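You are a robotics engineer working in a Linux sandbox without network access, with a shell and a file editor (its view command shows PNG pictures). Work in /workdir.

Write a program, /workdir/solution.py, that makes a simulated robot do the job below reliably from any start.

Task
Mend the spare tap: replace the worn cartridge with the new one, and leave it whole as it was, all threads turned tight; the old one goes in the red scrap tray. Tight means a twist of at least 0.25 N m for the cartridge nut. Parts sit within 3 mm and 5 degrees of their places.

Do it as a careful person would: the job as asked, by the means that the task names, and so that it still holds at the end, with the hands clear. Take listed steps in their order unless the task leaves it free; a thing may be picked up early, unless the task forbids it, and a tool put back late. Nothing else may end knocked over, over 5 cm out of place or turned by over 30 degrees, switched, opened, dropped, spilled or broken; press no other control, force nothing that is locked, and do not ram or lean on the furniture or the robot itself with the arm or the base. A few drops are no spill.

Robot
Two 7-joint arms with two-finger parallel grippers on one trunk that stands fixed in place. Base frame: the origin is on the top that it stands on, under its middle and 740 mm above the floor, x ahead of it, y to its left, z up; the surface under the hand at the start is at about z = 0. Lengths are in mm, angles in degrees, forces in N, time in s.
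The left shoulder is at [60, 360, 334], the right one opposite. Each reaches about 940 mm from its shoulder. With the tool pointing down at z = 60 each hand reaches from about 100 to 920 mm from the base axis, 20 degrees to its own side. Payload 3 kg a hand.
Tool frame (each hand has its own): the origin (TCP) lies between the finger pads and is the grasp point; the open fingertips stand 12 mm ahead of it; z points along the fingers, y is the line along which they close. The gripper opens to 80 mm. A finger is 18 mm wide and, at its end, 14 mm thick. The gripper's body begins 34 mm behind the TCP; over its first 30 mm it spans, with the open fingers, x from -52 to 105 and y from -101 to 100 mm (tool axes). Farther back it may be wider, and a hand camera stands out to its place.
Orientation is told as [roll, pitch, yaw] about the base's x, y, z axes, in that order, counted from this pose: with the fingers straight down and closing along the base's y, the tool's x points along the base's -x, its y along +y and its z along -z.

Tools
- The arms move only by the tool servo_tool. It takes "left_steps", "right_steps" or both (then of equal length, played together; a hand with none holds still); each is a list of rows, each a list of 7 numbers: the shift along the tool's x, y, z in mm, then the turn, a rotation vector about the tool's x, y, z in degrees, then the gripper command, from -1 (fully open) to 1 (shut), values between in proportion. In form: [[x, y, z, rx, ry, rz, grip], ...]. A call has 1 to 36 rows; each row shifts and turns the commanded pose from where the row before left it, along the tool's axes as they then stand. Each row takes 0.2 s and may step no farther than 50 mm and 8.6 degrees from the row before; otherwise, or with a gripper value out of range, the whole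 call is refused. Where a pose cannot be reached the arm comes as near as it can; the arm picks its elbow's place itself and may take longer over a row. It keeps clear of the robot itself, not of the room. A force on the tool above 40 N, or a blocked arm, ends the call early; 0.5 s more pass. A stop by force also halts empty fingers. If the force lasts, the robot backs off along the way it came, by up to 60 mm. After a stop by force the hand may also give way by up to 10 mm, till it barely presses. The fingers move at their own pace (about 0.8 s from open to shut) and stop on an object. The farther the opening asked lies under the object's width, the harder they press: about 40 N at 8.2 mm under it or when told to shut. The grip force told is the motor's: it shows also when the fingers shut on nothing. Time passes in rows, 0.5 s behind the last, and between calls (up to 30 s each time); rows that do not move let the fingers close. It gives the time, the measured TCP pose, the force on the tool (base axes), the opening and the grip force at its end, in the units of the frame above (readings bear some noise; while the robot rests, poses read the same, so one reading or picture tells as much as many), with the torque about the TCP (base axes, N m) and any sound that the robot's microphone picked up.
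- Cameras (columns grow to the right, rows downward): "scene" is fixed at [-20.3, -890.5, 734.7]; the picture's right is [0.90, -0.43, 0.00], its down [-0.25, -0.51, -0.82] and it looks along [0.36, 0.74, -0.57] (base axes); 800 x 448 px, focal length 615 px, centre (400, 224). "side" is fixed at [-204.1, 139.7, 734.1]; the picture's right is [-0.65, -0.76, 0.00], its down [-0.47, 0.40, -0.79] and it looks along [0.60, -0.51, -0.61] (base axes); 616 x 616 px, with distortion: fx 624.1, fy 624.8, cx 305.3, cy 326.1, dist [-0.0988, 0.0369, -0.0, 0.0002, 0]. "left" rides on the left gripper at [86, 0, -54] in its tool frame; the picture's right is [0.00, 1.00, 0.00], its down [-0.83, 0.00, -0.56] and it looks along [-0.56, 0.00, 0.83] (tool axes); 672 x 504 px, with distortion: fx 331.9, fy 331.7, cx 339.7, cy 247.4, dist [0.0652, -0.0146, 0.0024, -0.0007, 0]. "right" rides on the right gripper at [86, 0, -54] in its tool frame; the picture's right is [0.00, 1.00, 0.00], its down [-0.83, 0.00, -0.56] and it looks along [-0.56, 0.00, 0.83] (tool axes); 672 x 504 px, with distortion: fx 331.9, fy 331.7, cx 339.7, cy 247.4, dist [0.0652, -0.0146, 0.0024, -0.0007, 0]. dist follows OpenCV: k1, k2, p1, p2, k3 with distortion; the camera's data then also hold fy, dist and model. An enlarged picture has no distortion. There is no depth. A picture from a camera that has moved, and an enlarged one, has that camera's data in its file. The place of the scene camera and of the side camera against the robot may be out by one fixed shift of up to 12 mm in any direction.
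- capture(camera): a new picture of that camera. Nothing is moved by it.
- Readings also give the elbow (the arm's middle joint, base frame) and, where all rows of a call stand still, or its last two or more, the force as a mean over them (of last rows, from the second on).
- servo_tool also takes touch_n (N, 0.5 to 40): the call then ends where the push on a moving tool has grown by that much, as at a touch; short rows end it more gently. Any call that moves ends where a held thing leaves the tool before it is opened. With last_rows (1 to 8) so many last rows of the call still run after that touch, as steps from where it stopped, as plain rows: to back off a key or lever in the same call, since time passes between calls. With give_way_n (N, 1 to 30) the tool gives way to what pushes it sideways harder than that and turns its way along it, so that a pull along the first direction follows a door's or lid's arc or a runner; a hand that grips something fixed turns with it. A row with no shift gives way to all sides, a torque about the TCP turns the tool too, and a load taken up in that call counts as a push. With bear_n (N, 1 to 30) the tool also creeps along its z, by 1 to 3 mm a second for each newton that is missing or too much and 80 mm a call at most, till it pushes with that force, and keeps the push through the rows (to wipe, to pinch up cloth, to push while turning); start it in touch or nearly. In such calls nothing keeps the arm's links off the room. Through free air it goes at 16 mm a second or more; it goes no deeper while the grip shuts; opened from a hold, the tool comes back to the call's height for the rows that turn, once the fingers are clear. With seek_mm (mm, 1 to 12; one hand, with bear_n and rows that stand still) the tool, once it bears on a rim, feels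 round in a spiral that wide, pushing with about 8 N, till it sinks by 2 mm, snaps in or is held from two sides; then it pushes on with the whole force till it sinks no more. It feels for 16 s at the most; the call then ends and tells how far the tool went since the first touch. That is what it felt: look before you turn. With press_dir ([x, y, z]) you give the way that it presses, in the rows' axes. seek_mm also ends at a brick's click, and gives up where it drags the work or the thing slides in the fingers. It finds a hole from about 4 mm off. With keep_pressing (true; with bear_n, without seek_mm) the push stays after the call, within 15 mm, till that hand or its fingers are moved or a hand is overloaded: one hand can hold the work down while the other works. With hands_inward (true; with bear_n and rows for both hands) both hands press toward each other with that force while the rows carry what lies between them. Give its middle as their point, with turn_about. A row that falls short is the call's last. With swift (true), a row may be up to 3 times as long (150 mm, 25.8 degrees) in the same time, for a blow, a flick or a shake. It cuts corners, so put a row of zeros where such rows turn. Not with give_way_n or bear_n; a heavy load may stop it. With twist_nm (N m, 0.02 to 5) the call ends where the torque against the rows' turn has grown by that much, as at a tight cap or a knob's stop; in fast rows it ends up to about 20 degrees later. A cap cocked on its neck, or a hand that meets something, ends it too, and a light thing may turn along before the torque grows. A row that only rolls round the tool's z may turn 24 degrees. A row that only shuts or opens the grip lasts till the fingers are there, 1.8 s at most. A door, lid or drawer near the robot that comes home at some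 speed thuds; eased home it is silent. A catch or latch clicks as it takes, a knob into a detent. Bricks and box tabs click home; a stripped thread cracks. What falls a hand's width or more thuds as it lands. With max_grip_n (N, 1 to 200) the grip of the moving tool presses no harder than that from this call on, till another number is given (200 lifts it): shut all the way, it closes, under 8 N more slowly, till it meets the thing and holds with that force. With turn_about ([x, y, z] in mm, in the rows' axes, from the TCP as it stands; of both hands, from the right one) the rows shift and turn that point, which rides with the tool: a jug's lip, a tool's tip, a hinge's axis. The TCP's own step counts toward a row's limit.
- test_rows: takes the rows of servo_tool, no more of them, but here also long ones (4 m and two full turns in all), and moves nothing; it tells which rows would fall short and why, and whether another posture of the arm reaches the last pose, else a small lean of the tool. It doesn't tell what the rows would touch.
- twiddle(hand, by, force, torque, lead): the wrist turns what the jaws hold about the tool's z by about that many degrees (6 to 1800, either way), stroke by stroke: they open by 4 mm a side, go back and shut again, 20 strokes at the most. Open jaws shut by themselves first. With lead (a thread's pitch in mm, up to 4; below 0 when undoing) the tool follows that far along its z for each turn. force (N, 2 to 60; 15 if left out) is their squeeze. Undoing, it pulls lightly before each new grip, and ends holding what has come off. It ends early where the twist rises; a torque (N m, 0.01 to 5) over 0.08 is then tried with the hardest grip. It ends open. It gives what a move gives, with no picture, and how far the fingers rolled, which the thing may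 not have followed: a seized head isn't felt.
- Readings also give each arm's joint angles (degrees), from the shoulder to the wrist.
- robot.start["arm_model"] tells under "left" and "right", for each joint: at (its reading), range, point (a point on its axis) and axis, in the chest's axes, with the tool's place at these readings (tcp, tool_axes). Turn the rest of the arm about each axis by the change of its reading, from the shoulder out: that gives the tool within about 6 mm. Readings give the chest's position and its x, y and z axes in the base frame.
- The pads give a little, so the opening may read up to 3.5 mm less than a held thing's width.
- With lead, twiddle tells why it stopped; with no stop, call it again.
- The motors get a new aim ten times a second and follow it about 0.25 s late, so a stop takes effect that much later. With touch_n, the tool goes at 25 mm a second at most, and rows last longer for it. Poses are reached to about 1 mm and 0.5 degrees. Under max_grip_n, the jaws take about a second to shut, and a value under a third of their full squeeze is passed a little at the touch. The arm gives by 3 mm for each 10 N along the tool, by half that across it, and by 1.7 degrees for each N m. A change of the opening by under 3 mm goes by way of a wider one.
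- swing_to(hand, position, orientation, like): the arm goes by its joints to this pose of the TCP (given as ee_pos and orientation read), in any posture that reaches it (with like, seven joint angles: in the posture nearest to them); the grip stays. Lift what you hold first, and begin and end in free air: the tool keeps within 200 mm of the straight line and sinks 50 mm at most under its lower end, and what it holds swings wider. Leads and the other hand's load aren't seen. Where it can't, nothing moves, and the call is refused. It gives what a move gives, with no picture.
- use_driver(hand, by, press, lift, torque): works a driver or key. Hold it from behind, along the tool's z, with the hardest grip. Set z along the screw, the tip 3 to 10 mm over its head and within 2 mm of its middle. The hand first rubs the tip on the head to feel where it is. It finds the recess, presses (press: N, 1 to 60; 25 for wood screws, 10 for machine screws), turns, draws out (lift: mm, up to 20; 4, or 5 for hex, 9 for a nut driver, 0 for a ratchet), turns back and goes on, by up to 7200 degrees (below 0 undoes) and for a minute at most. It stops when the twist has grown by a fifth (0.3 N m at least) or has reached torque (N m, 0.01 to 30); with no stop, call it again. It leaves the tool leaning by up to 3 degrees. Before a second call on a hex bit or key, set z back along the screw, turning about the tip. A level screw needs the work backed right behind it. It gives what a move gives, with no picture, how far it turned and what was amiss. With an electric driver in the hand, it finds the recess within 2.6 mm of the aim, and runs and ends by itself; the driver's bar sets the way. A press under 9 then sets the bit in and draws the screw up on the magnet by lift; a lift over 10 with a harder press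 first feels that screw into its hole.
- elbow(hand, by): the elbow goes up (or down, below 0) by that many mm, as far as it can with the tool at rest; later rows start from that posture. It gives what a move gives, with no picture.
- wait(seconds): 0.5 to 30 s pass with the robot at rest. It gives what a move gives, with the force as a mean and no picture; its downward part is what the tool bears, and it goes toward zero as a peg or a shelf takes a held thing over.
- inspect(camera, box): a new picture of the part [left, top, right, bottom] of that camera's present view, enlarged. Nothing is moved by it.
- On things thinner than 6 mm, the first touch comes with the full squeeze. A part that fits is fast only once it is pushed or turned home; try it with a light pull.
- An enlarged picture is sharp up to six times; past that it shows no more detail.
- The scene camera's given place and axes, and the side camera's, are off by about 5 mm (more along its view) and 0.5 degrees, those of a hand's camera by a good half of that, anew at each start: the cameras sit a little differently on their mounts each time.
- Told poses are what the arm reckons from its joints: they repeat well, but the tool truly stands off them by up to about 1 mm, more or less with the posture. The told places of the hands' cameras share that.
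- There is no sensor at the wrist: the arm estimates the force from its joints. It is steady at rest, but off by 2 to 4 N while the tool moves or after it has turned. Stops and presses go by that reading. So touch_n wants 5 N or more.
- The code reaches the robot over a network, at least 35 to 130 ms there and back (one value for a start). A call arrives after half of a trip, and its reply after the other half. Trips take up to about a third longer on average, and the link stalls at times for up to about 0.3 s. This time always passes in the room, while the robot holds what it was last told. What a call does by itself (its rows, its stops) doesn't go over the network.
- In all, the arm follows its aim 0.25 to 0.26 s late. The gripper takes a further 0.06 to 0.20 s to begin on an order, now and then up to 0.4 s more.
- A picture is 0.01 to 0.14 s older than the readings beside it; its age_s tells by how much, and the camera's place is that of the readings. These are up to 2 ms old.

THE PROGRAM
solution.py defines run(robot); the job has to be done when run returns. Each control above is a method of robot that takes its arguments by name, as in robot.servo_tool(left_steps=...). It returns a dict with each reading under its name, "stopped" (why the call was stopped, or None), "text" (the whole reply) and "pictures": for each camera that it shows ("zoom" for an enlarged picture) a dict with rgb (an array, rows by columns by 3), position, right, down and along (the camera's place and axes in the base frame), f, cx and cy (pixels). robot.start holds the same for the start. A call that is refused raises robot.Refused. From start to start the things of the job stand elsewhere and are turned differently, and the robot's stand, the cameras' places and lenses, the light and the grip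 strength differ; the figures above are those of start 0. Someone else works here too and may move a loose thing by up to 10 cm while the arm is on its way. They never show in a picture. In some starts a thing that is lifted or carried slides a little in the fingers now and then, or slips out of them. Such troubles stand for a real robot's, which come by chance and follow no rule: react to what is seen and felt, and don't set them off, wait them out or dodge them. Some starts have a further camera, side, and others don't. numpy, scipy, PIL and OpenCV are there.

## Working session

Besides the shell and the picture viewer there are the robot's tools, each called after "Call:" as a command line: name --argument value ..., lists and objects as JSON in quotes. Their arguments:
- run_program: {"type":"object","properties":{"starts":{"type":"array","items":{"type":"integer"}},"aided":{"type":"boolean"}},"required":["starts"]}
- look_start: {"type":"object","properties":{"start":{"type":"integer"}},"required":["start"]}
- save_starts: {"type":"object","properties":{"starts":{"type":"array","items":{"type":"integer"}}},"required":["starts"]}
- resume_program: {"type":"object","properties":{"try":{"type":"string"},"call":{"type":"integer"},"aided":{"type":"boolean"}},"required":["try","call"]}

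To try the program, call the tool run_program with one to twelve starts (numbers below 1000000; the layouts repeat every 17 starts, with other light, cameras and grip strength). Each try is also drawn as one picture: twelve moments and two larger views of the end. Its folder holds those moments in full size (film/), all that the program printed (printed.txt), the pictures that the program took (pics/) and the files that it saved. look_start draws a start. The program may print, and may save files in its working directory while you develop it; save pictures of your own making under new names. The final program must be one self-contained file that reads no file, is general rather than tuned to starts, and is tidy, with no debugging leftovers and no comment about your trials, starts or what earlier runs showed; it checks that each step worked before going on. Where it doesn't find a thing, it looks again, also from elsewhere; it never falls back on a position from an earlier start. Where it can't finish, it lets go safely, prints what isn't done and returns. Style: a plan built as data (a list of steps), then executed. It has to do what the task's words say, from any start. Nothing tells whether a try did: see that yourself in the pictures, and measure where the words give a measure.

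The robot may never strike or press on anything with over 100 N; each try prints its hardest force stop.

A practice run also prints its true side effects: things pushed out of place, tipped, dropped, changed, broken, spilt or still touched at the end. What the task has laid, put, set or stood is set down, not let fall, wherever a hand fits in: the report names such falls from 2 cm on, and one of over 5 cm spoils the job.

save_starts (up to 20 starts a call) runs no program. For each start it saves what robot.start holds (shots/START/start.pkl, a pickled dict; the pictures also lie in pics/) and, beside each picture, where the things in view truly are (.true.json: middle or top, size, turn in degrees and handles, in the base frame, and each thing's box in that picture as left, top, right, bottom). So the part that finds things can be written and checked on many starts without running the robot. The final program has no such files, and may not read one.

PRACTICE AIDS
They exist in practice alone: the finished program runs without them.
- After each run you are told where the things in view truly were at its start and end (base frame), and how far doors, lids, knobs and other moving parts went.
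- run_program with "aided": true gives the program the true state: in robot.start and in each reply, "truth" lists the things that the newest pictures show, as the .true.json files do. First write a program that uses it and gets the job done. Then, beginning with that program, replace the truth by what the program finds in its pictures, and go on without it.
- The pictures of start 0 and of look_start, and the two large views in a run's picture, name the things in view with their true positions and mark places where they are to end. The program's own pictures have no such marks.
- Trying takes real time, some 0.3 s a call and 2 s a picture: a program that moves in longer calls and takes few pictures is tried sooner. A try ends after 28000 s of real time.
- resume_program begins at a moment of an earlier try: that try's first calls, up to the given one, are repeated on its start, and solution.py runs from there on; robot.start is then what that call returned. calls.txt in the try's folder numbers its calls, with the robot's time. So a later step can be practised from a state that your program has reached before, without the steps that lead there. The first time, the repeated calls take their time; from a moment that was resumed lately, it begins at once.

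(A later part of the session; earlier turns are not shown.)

Call:
run_program --starts '[16]' --aided true

```text
start 16: the program ran to its end; ended at 20 s after 50 calls; force stops 0; side effects: none; picture: runs/017_start16/film.png
truly, at the start (base frame, mm): new cartridge middle [86.0, -229.0, 33.0], turned 58.0 degrees; tap dome middle [185.0, -250.0, 84.0], turned -90.0 degrees; spare tap lever middle [213.0, -250.0, 121.0], turned -90.0 degrees; red scrap tray top [284.0, -107.0, 4.0], turned 99.0 degrees; pink baby bottle middle [340.0, -601.0, 53.0], turned -105.0 degrees; leaflet middle [504.0, -265.0, 133.0], turned -90.0 degrees; blue baby bottle middle [250.0, -601.0, 53.0], turned -80.0 degrees; teal baby t-shirt middle [389.0, 98.0, 25.0], its own corners (two of the hem, then the upper outer ends) [[440.0, 158.0, 6.0], [434.0, 133.0, 5.0], [473.0, 80.0, 9.0], [373.0, 136.0, 10.0]], the middle of its top edge [341.0, 92.0, 9.0], 29% lying open
truly, at the end (base frame, mm): new cartridge middle [86.0, -229.0, 33.0], turned 58.0 degrees; tap dome middle [185.0, -250.0, 84.0], turned -90.0 degrees; spare tap lever middle [213.0, -250.0, 121.0], turned -90.0 degrees; red scrap tray top [284.0, -107.0, 4.0], turned 99.0 degrees; scrap tray middle [284.0, -107.0, 13.0], turned -81.0 degrees; leaflet middle [504.0, -265.0, 133.0], turned -90.0 degrees; laundry tray middle [305.0, 95.0, 18.0], turned -90.0 degrees; teal baby t-shirt middle [389.0, 98.0, 25.0], its own corners (two of the hem, then the upper outer ends) [[440.0, 158.0, 6.0], [434.0, 133.0, 5.0], [473.0, 80.0, 9.0], [373.0, 136.0, 10.0]], the middle of its top edge [341.0, 92.0, 9.0], 29% lying open; orange baby t-shirt middle [215.0, 108.0, 23.0], its own corners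 (two of the hem, then the upper outer ends) [[218.0, 94.0, 9.0], [225.0, 112.0, 5.0], [157.0, 169.0, 5.0], [295.0, 114.0, 5.0]], the middle of its top edge [203.0, 9.0, 6.0], 29% lying open; yellow bottle collar middle [90.0, -771.0, 10.0], turned -90.0 degrees; pink bottle collar middle [90.0, -686.0, 10.0], turned -90.0 degrees
dy")]
   [235, -300, 92] -71 0 (5, "robot's body", '27.0')
   [235, -300, 92] -251 0 (5, "robot's body", '27.0')
   [235, -300, 92] 19 0 (5, "robot's body", '12.0')
[38.2, 1.2, 24.3, 130.3, -0.8, 48.6, 63.1]
swing t 11.4 p [-345.7, -615.3, 419.7] o [0.0, 0.1, -147.6] F [-0.4, 0.0, 4.6] T [0.02, 0.08, 0.09] w 80.0 g 0.1 
[-137.1, -14.8, -9.7, 121.6, -2.5, 73.1, 1.8]
   [235, -250, 92] -148 0 ['all', 'all']
   [235, -250, 92] -58 0 [(22, "robot's body"), 'all']
   [235, -250, 92] -238 0 ['all', (-318, "robot's body")]
   [235, -250, 92] 32 0 [(32, "robot's body"), (32, "robot's body")]
[38.2, 1.2, 24.3, 130.3, -0.8, 48.6, 63.1]
swing t 13.9 p [-300.5, -676.6, 419.6] o [-0.1, 0.1, -138.8] F [0.4, 1.2, 3.4] T [-0.2, 0.11, -0.04] w 80.0 g 0.1 
[-131.6, -14.6, -6.4, 121.5, -1.8, 73.1, 1.5]
   [185, -250, 92] -139 0 [(-99, "robot's body"), (-179, "robot's body")]
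   [185, -250, 92] -49 0 (4, 'he other arm', '4.0')
   [185, -250, 92] -229 0 (4, 'he other arm', '5.0')
   [185, -250, 92] 41 0 (4, 'he other arm', '6.0')
[38.2, 1.2, 24.3, 130.3, -0.8, 48.6, 63.1]
swing t 15.4 p [-206.1, -758.7, 419.8] o [-0.1, 0.2, -123.7] F [-1.4, 1.0, 3.6] T [0.05, 0.09, 0.18] w 80.0 g 0.0 
[-122.6, -14.5, -1.0, 121.5, -0.4, 73.1, 0.2]
   [185, -250, 92] -139 0 [(-99, "robot's body"), (-179, "robot's body")]
   [185, -250, 92] -49 0 (5, 'he other arm', '87.0')
   [185, -250, 92] -229 0 (5, 'he other arm', '82.0')
   [185, -250, 92] 41 0 (5, 'he other arm', '88.0')
[38.2, 1.2, 24.3, 130.3, -0.8, 48.6, 63.1]
swing t 17.3 p [-32.8, -830.4, 420.3] o [0.0, 0.0, -101.1] F [-1.7, 0.8, 2.6] T [-0.11, -0.2, 0.11] w 80.0 g 0.1 
[-105.2, -14.6, 3.6, 121.6, 0.9, 73.0, -0.9]
   [86, -229, 62] -101 0 (5, "robot's body", '47.0')
   [86, -229, 62] -11 0 (4, 'he other arm', '43.0')
   [86, -229, 62] -191 0 (4, 'he other arm', '44.0')
   [86, -229, 62] -101 -20 (5, "robot's body", '32.0')
   [86, -229, 62] -122 -20 (5, "robot's body", '33.0')
[38.2, 1.2, 24.3, 130.3, -0.8, 48.6, 63.1]
swing t 19.4 p [-5.0, -835.7, 419.9] o [0.1, 0.0, -97.6] F [-1.4, 2.8, 4.1] T [-0.27, -0.09, 0.05] w 80.0 g 0.1 
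[-99.9, -14.5, 1.9, 121.5, 0.6, 72.9, -0.7]
   [87, -161, 62] -98 0 [(-26, "robot's body"), (-162, "robot's body")]
   [87, -161, 62] -8 0 (5, "robot's body", '50.0')
   [87, -161, 62] -188 0 (5, "robot's body", '49.0')
   [87, -161, 62] -98 -20 [(-26, "robot's body"), (-178, "robot's body")]
   [87, -161, 62] -122 -20 [(-26, "robot's body"), (-178, "robot's body")]
[38.2, 1.2, 24.3, 130.3, -0.8, 48.6, 63.1]
```

```bash
cd /workdir; cut -c1-200 runs/017_start16/printed.txt
```

```text
go t 2.2 p [300.1, -100.3, 249.3] o [0.0, -0.1, 0.0] F [1.1, 0.2, -0.2] T [0.22, 0.13, -0.01] w 80.0 g 0.1 
swing t 6.9 p [-391.4, -524.1, 420.3] o [0.1, 0.1, -160.1] F [1.3, -0.3, 4.0] T [-0.07, 0.02, 0.07] w 80.0 g 0.0 
[-154.8, -14.5, -4.8, 121.4, -1.1, 73.1, 0.9]
   [235, -300, 92] -161 0 [(-105, "robot's body"), (-217, "robot's body")]
   [235, -300, 92] -71 0 (5, "robot's body", '27.0')
   [235, -300, 92] -251 0 (5, "robot's body", '27.0')
   [235, -300, 92] 19 0 (5, "robot's body", '12.0')
[38.2, 1.2, 24.3, 130.3, -0.8, 48.6, 63.1]
swing t 9.3 p [-338.7, -627.5, 419.9] o [0.1, 0.1, -146.3] F [0.7, 1.1, 3.6] T [-0.2, 0.05, 0.06] w 80.0 g 0.1 
[-140.3, -14.5, -5.3, 121.5, -1.3, 73.1, 1.2]
   [235, -300, 92] -161 0 [(-105, "robot's body"), (-217, "robot's body")]
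   [235, -300, 92] -71 0 (5, "robot's body", '27.0')
   [235, -300, 92] -251 0 (5, "robot's body", '27.0')
   [235, -300, 92] 19 0 (5, "robot's body", '12.0')
[38.2, 1.2, 24.3, 130.3, -0.8, 48.6, 63.1]
swing t 11.4 p [-345.7, -615.3, 419.7] o [0.0, 0.1, -147.6] F [-0.4, 0.0, 4.6] T [0.02, 0.08, 0.09] w 80.0 g 0.1 
[-137.1, -14.8, -9.7, 121.6, -2.5, 73.1, 1.8]
   [235, -250, 92] -148 0 ['all', 'all']
   [235, -250, 92] -58 0 [(22, "robot's body"), 'all']
   [235, -250, 92] -238 0 ['all', (-318, "robot's body")]
   [235, -250, 92] 32 0 [(32, "robot's body"), (32, "robot's body")]
[38.2, 1.2, 24.3, 130.3, -0.8, 48.6, 63.1]
swing t 13.9 p [-300.5, -676.6, 419.6] o [-0.1, 0.1, -138.8] F [0.4, 1.2, 3.4] T [-0.2, 0.11, -0.04] w 80.0 g 0.1 
[-131.6, -14.6, -6.4, 121.5, -1.8, 73.1, 1.5]
   [185, -250, 92] -139 0 [(-99, "robot's body"), (-179, "robot's body")]
   [185, -250, 92] -49 0 (4, 'he other arm', '4.0')
   [185, -250, 92] -229 0 (4, 'he other arm', '5.0')
   [185, -250, 92] 41 0 (4, 'he other arm', '6.0')
[38.2, 1.2, 24.3, 130.3, -0.8, 48.6, 63.1]
swing t 15.4 p [-206.1, -758.7, 419.8] o [-0.1, 0.2, -123.7] F [-1.4, 1.0, 3.6] T [0.05, 0.09, 0.18] w 80.0 g 0.0 
[-122.6, -14.5, -1.0, 121.5, -0.4, 73.1, 0.2]
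   [185, -250, 92] -139 0 [(-99, "robot's body"), (-179, "robot's body")]
   [185, -250, 92] -49 0 (5, 'he other arm', '87.0')
   [185, -250, 92] -229 0 (5, 'he other arm', '82.0')
   [185, -250, 92] 41 0 (5, 'he other arm', '88.0')
[38.2, 1.2, 24.3, 130.3, -0.8, 48.6, 63.1]
swing t 17.3 p [-32.8, -830.4, 420.3] o [0.0, 0.0, -101.1] F [-1.7, 0.8, 2.6] T [-0.11, -0.2, 0.11] w 80.0 g 0.1 
[-105.2, -14.6, 3.6, 121.6, 0.9, 73.0, -0.9]
   [86, -229, 62] -101 0 (5, "robot's body", '47.0')
   [86, -229, 62] -11 0 (4, 'he other arm', '43.0')
   [86, -229, 62] -191 0 (4, 'he other arm', '44.0')
   [86, -229, 62] -101 -20 (5, "robot's body", '32.0')
   [86, -229, 62] -122 -20 (5, "robot's body", '33.0')
[38.2, 1.2, 24.3, 130.3, -0.8, 48.6, 63.1]
swing t 19.4 p [-5.0, -835.7, 419.9] o [0.1, 0.0, -97.6] F [-1.4, 2.8, 4.1] T [-0.27, -0.09, 0.05] w 80.0 g 0.1 
[-99.9, -14.5, 1.9, 121.5, 0.6, 72.9, -0.7]
   [87, -161, 62] -98 0 [(-26, "robot's body"), (-162, "robot's body")]
   [87, -161, 62] -8 0 (5, "robot's body", '50.0')
   [87, -161, 62] -188 0 (5, "robot's body", '49.0')
   [87, -161, 62] -98 -20 [(-26, "robot's body"), (-178, "robot's body")]
   [87, -161, 62] -122 -20 [(-26, "robot's body"), (-178, "robot's body")]
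[38.2, 1.2, 24.3, 130.3, -0.8, 48.6, 63.1]
```

```bash
mkdir -p /workdir/src; cd /workdir/src; cat > a_geometry.py <<'EOF'
"""Mend the spare tap: strip it, swap its cartridge, and build it up again.

The left arm does the work and sees with its own hand camera; the right arm is
turned out of the way. Poses are 4x4 matrices in the base frame, lengths are in
mm and angles in degrees. The job itself is the list PLAN at the end.
"""
import itertools
import math
from dataclasses import dataclass

import cv2
import numpy as np
from scipy.spatial import cKDTree
from scipy.spatial.transform import Rotation


class Mishap(Exception):
    """Something went wrong that a fresh look and another attempt may put right."""


class Unfinished(Exception):
    """A step of the plan cannot be done."""


# ---------------------------------------------------------------- poses

def shift(x=0.0, y=0.0, z=0.0):
    pose = np.eye(4)
    pose[:3, 3] = x, y, z
    return pose


def turn(roll=0.0, pitch=0.0, yaw=0.0):
    pose = np.eye(4)
    pose[:3, :3] = Rotation.from_euler("xyz", [roll, pitch, yaw], degrees=True).as_matrix()
    return pose


DOWN = turn(pitch=180)
inverse = np.linalg.inv


def moved(pose, points):
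    return np.asarray(points, float) @ pose[:3, :3].T + pose[:3, 3]


def length(vectors):
    return np.linalg.norm(vectors, axis=-1)


def unit(vectors):
    return vectors / np.maximum(length(vectors), 1e-9)[..., None]


def wrapped(angle, middle=0.0, period=360.0):
    return (angle - middle + period / 2) % period - period / 2 + middle


def bearing(vector):
    return math.degrees(math.atan2(vector[1], vector[0]))


def tilt_of(pose):
    return math.degrees(math.acos(np.clip(pose[2, 2], -1, 1)))


def tool_pose(position, yaw, lean=0.0):
    """Fingers down; a lean above 0 swings them toward the camera's side."""
    return shift(*position) @ turn(pitch=lean, yaw=yaw) @ DOWN


def tool_coordinates(pose):
    """x, y, z, roll, pitch and yaw of a tool pose, the yaw within the wrist's range."""
    roll, pitch, yaw = Rotation.from_matrix((pose @ DOWN)[:3, :3]).as_euler("xyz", degrees=True)
    return np.array([*pose[:3, 3], roll, pitch, wrapped(yaw, WRIST_MIDDLE)])


def tool_yaw(pose):
    return tool_coordinates(pose)[5]


def glide(start, end, step=40.0, eased=True):
    """Tool poses on the straight way from start to end, one for each row."""
    first, last = tool_coordinates(start), tool_coordinates(end)
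    rows = max(length((last - first)[:3]) / step, length((last - first)[3:]) / 7.5, 1e-3)
    shares = np.linspace(0, 1, math.ceil(rows * (math.pi / 2 if eased else 1)) + 1)[1:]
    if eased:
        shares = (1 - np.cos(math.pi * shares)) / 2
    return [shift(*c[:3]) @ turn(*c[3:]) @ DOWN for c in first + np.outer(shares, last - first)]


EOF
cat > b_shapes.py <<'EOF'
# ---------------------------------------------------------------- shapes

class Lathe:
    """A solid of revolution about z. Its (radius, z) outline runs anticlockwise."""

    CELL, RIM = 0.2, 4.0

    def __init__(self, *outline, at=np.eye(4)):
        self.at = at
        self.corners = np.array(outline, float)
        self.sides = np.roll(self.corners, -1, axis=0) - self.corners
        self.normals = unit(self.sides[:, ::-1] * [1, -1])
        self.low = np.array([0, self.corners[:, 1].min() - self.RIM])
        self.high = self.corners.max(axis=0) + self.RIM
        columns, rows = np.round((self.high - self.low) / self.CELL).astype(int) + 1
        solid = np.zeros((rows, columns), np.uint8)
        cv2.fillPoly(solid, [np.round((self.corners - self.low) / self.CELL).astype(np.int32)], 1)
        self.field = self.CELL * (cv2.distanceTransform(1 - solid, cv2.DIST_L2, 5)
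                                  - cv2.distanceTransform(solid, cv2.DIST_L2, 5))

    def distance(self, points):
        flat = np.stack([np.hypot(points[..., 0], points[..., 1]), points[..., 2]], axis=-1)
        near = np.clip(flat, self.low, self.high)
        cell = np.round((near - self.low) / self.CELL).astype(int)
        return self.field[cell[..., 1], cell[..., 0]] + length(flat - near)

    @staticmethod
    def spun(flat, angles):
        """Points or directions (radius, z) set round the axis at these angles."""
        radius, z, angles = np.broadcast_arrays(flat[..., 0], flat[..., 1], angles)
        return np.stack([radius * np.cos(angles), radius * np.sin(angles), z], axis=-1)

    def surface(self, spacing):
        for corner, side in zip(self.corners, self.sides):
            for flat in corner + np.outer(shares_of(length(side), spacing), side):
                if flat[0] > 0:
                    yield self.spun(flat, math.tau * shares_of(math.tau * flat[0], spacing))

    def lines(self, eye, spacing):
        """Points and tangents of the creases and silhouettes that an eye might see."""
        for i, (corner, side, normal) in enumerate(zip(self.corners, self.sides, self.normals)):
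            if corner[0] > 0:
                angles = math.tau * shares_of(math.tau * corner[0], spacing)
                ring = self.spun(corner, angles)
                before, after = (np.sum(self.spun(n, angles) * (eye - ring), axis=1) > 0
                                 for n in (self.normals[i - 1], normal))
                keep = before | after if self.normals[i - 1] @ normal < 0.6 else before != after
                yield ring[keep], self.spun(np.array([1, 0]), angles[keep] + math.pi / 2)
            if normal[0] > 0.05:
                reach = corner[0] - normal[1] * (eye[2] - corner[1]) / normal[0]
                if abs(reach) < length(eye[:2]):
                    flat = corner + np.outer(shares_of(length(side), spacing), side)
                    for sign in (-1, 1):
                        angle = math.atan2(eye[1], eye[0]) + sign * math.acos(reach / length(eye[:2]))
                        yield self.spun(flat, angle), self.spun(unit(side) + 0 * flat, angle)


class Block:
    """A box between two opposite corners."""

    def __init__(self, low, high, at=np.eye(4)):
        self.at = at @ shift(*np.add(low, high) / 2)
        self.half = np.abs(np.subtract(high, low)) / 2

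    def distance(self, points):
        beyond = np.abs(points) - self.half
        return length(np.maximum(beyond, 0)) + np.minimum(beyond.max(axis=-1), 0)

    def surface(self, spacing):
        steps = [np.linspace(-h, h, math.ceil(2 * h / spacing) + 1) for h in self.half]
        grid = np.stack(np.meshgrid(*steps), axis=-1).reshape(-1, 3)
        yield grid[self.distance(grid) > -1e-6]

    def lines(self, eye, spacing):
        for axis, signs in itertools.product(range(3), itertools.product((-1, 1), repeat=2)):
            tangent = np.eye(3)[axis]
            along = (2 * shares_of(2 * self.half[axis], spacing) - 1) * self.half[axis]
            points = np.insert(signs, axis, 0) * self.half + np.outer(along, tangent)
            yield points, tangent + 0 * points


def shares_of(extent, spacing):
    count = max(1, round(extent / spacing))
    return (np.arange(count) + 0.5) / count


class Shape:
    """A rigid body made of lathes and blocks."""

    def __init__(self, *pieces):
        self.pieces = [(piece, inverse(piece.at)) for piece in pieces]

    def distance(self, points):
        """How far each point is outside the body; below 0 within it."""
        return np.min([piece.distance(moved(back, points)) for piece, back in self.pieces], axis=0)

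    @cached_property
    def cloud(self):
        return np.vstack([moved(piece.at, points) for piece, _ in self.pieces for points in piece.surface(4.0)])

    def lines(self, eye, spacing):
        found = [(moved(piece.at, points), tangents @ piece.at[:3, :3].T) for piece, back in self.pieces
                 for points, tangents in piece.lines(moved(back, eye), spacing)]
        return tuple(np.vstack(column) for column in zip(*found))

    def hides(self, points, eye):
        """For each point, whether the body lies between it and the eye."""
        rays, reach = unit(eye - points), length(eye - points)
        travelled = np.full(len(points), 1.0)
        hidden = np.zeros(len(points), bool)
        live = np.arange(len(points))
        while len(live):
            gap = self.distance(points[live] + rays[live] * travelled[live, None])
            hidden[live] = gap < -0.45
            travelled[live] += np.maximum(gap, 1.0)
            live = live[~hidden[live] & (travelled[live] < reach[live] - 45)]
        return hidden


EOF
sed -i 's/^from dataclasses import dataclass/from dataclasses import dataclass\nfrom functools import cached_property/' a_geometry.py
cat > c_things.py <<'EOF'
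# ---------------------------------------------------------------- the robot and the things

OWN_SHOULDER, IDLE_SHOULDER = np.array([60.0, 360.0]), np.array([60.0, -360.0])
WRIST_MIDDLE = -115.0
FULLY_OPEN = 80.0


def hand_shape(opening):
    inner = opening / 2
    fingers = [block for side in (-1, 1) for block in (
        Block((-9, side * inner, -10), (9, side * (inner + 14), 12)),
        Block((-11, side * inner, -34), (11, side * (inner + 26), -10)))]
    return Shape(*fingers,
                 Block((-32, -101, -130), (32, 101, -34)),
                 Block((-52, -45, -130), (0, 45, -40)),
                 Block((60, -25, -110), (108, 25, -34)),
                 Block((-70, -70, -290), (70, 70, -130)))


@dataclass(eq=False)
class Thing:
    """A thing's own frame has its origin under its middle and its z along its axis."""
    name: str
    shape: Shape
    seat: float = 0.0          # height of its foot in the whole tap
    entry: float = 0.0         # height of its foot where it is just clear of the tap
    grip_height: float = 0.0   # where the fingers hold it
    grip_width: float = 0.0
    round: bool = False        # any turn about its axis will do


TAP = Thing("tap", Shape(
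    Block((-40, -40, 0), (40, 40, 12)), Block((-11, -62, 0), (11, 62, 3)),
    Lathe((0, 12), (27.5, 12), (27.5, 62), (21, 62), (21, 84), (18.5, 84), (18.5, 58), (0, 58)),
    Lathe((0, 0), (11, 0), (11, 100), (0, 100), at=shift(20, 0, 40) @ turn(pitch=66))))
TRAY = Thing("scrap tray", Shape(
    Block((-50, -50, 0), (50, 50, 4)),
    *(Block((46, -50, 0), (50, 50, 25), at=turn(yaw=yaw)) for yaw in (0, 90, 180, 270))))
LEVER = Thing("lever", Shape(
    Lathe((0, 0), (19, 0), (19, 25), (0, 25)), Block((18, -6.5, 17), (74, 6.5, 24))),
    seat=108, entry=124, grip_height=16, grip_width=38)
DOME = Thing("dome", Shape(
    Lathe((26, 0), (27.5, 0), (27.5, 35), (26.3, 39.5), (23, 42.8), (18.5, 44), (13.5, 44), (13.5, 42), (26, 36))),
    seat=62, entry=124, grip_height=29, grip_width=55, round=True)
NUT = Thing("cartridge nut", Shape(
    Lathe((21, 0), (24.5, 0), (24.5, 23), (13, 23), (13, 20), (21, 20))),
    seat=74, entry=124, grip_height=18.5, grip_width=49, round=True)
CARTRIDGE = Shape(
    Lathe((0, 0), (17.5, 0), (17.5, 36), (12, 36), (12, 48), (0, 48)),
    Block((-4.5, -4.5, 48), (4.5, 4.5, 66)), Block((-20.5, -3.5, 12), (-17, 3.5, 30)))
WORN = Thing("worn cartridge", CARTRIDGE, seat=58, entry=84, grip_height=62, grip_width=9)
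NEW = Thing("new cartridge", CARTRIDGE, seat=58, entry=84, grip_height=62, grip_width=9)

TRAY_FLOOR = 4.0
THREAD_PITCH, THREAD_TURNS = 2.0, 3.0


EOF
cat > e_arm.py <<'EOF'
# ---------------------------------------------------------------- moving

class Arm:
    """The left arm. `aim` is the pose that it was last told, `pose` the one it reads."""

    def __init__(self, robot):
        self.robot = robot
        self.read(robot.start)
        self.aim = self.pose
        self.opening = min(self.width, FULLY_OPEN)

    def read(self, reply):
        self.pose = shift(*reply["left_ee_pos"]) @ turn(*reply["left_orientation"]) @ DOWN
        self.width = reply["left_width"]
        self.force = np.array(reply.get("left_mean force", reply["left_contact_force"]))
        self.text = reply["text"]

    def rows(self, stations):
        """Rows through the stations, each a tool pose or a new opening of the fingers."""
        rows, aim, opening = [], self.aim, self.opening
        for station in stations:
            step = np.eye(4)
            if np.isscalar(station):
                opening = station
            else:
                step, aim = inverse(aim) @ station, station
            motion = [*step[:3, 3], *Rotation.from_matrix(step[:3, :3]).as_rotvec(degrees=True)]
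            rows.append([round(float(v), 4) for v in (*motion, 1 - 2 * opening / FULLY_OPEN)])
        return rows, aim, opening

    def play(self, stations, **options):
        """Go through the stations. Gives why the robot stopped early, or None."""
        for first in range(0, len(stations), 36):
            rows, self.aim, self.opening = self.rows(stations[first:first + 36])
            reply = self.robot.servo_tool(left_steps=rows, **options)
            self.read(reply)
            if "out of reach" in self.text:
                self.aim = self.pose
                raise Mishap("the arm fell short of its aim")
            if reply["stopped"]:
                self.aim = self.pose
                return reply["stopped"]
        return None

    def reaches(self, way):
        """Whether the arm can go through these poses without meeting the robot."""
        stations = []
        for start, end in zip([self.aim, *way], way):
            stations += glide(start, end, eased=False)[::-6][::-1]
        return "short" not in self.robot.test_rows(left_steps=self.rows(stations)[0])["text"]

    def move(self, *way, step=40.0):
        """Go through free air."""
        stop = self.play([pose for start, end in zip([self.aim, *way], way) for pose in glide(start, end, step)])
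        if stop:
            raise Mishap(stop)
        if length(self.pose[:3, 3] - self.aim[:3, 3]) > 2.5:
            self.aim = shift(*self.pose[:3, 3] - self.aim[:3, 3]) @ self.aim

    def feel(self, target, force, step=4.0):
        """Creep toward the target till something resists. Gives the way that is left."""
        left = math.inf
        for _ in range(4):
            stop = self.play(glide(self.aim, target, step, eased=False), touch_n=force)
            before, left = left, length(target[:3, 3] - self.pose[:3, 3])
            if not stop or before - left < 1.0 or left < 1.5:
                break
        return left

    def fingers(self, opening):
        self.play([min(opening, FULLY_OPEN)])


EOF
```

```text
(no output)
```

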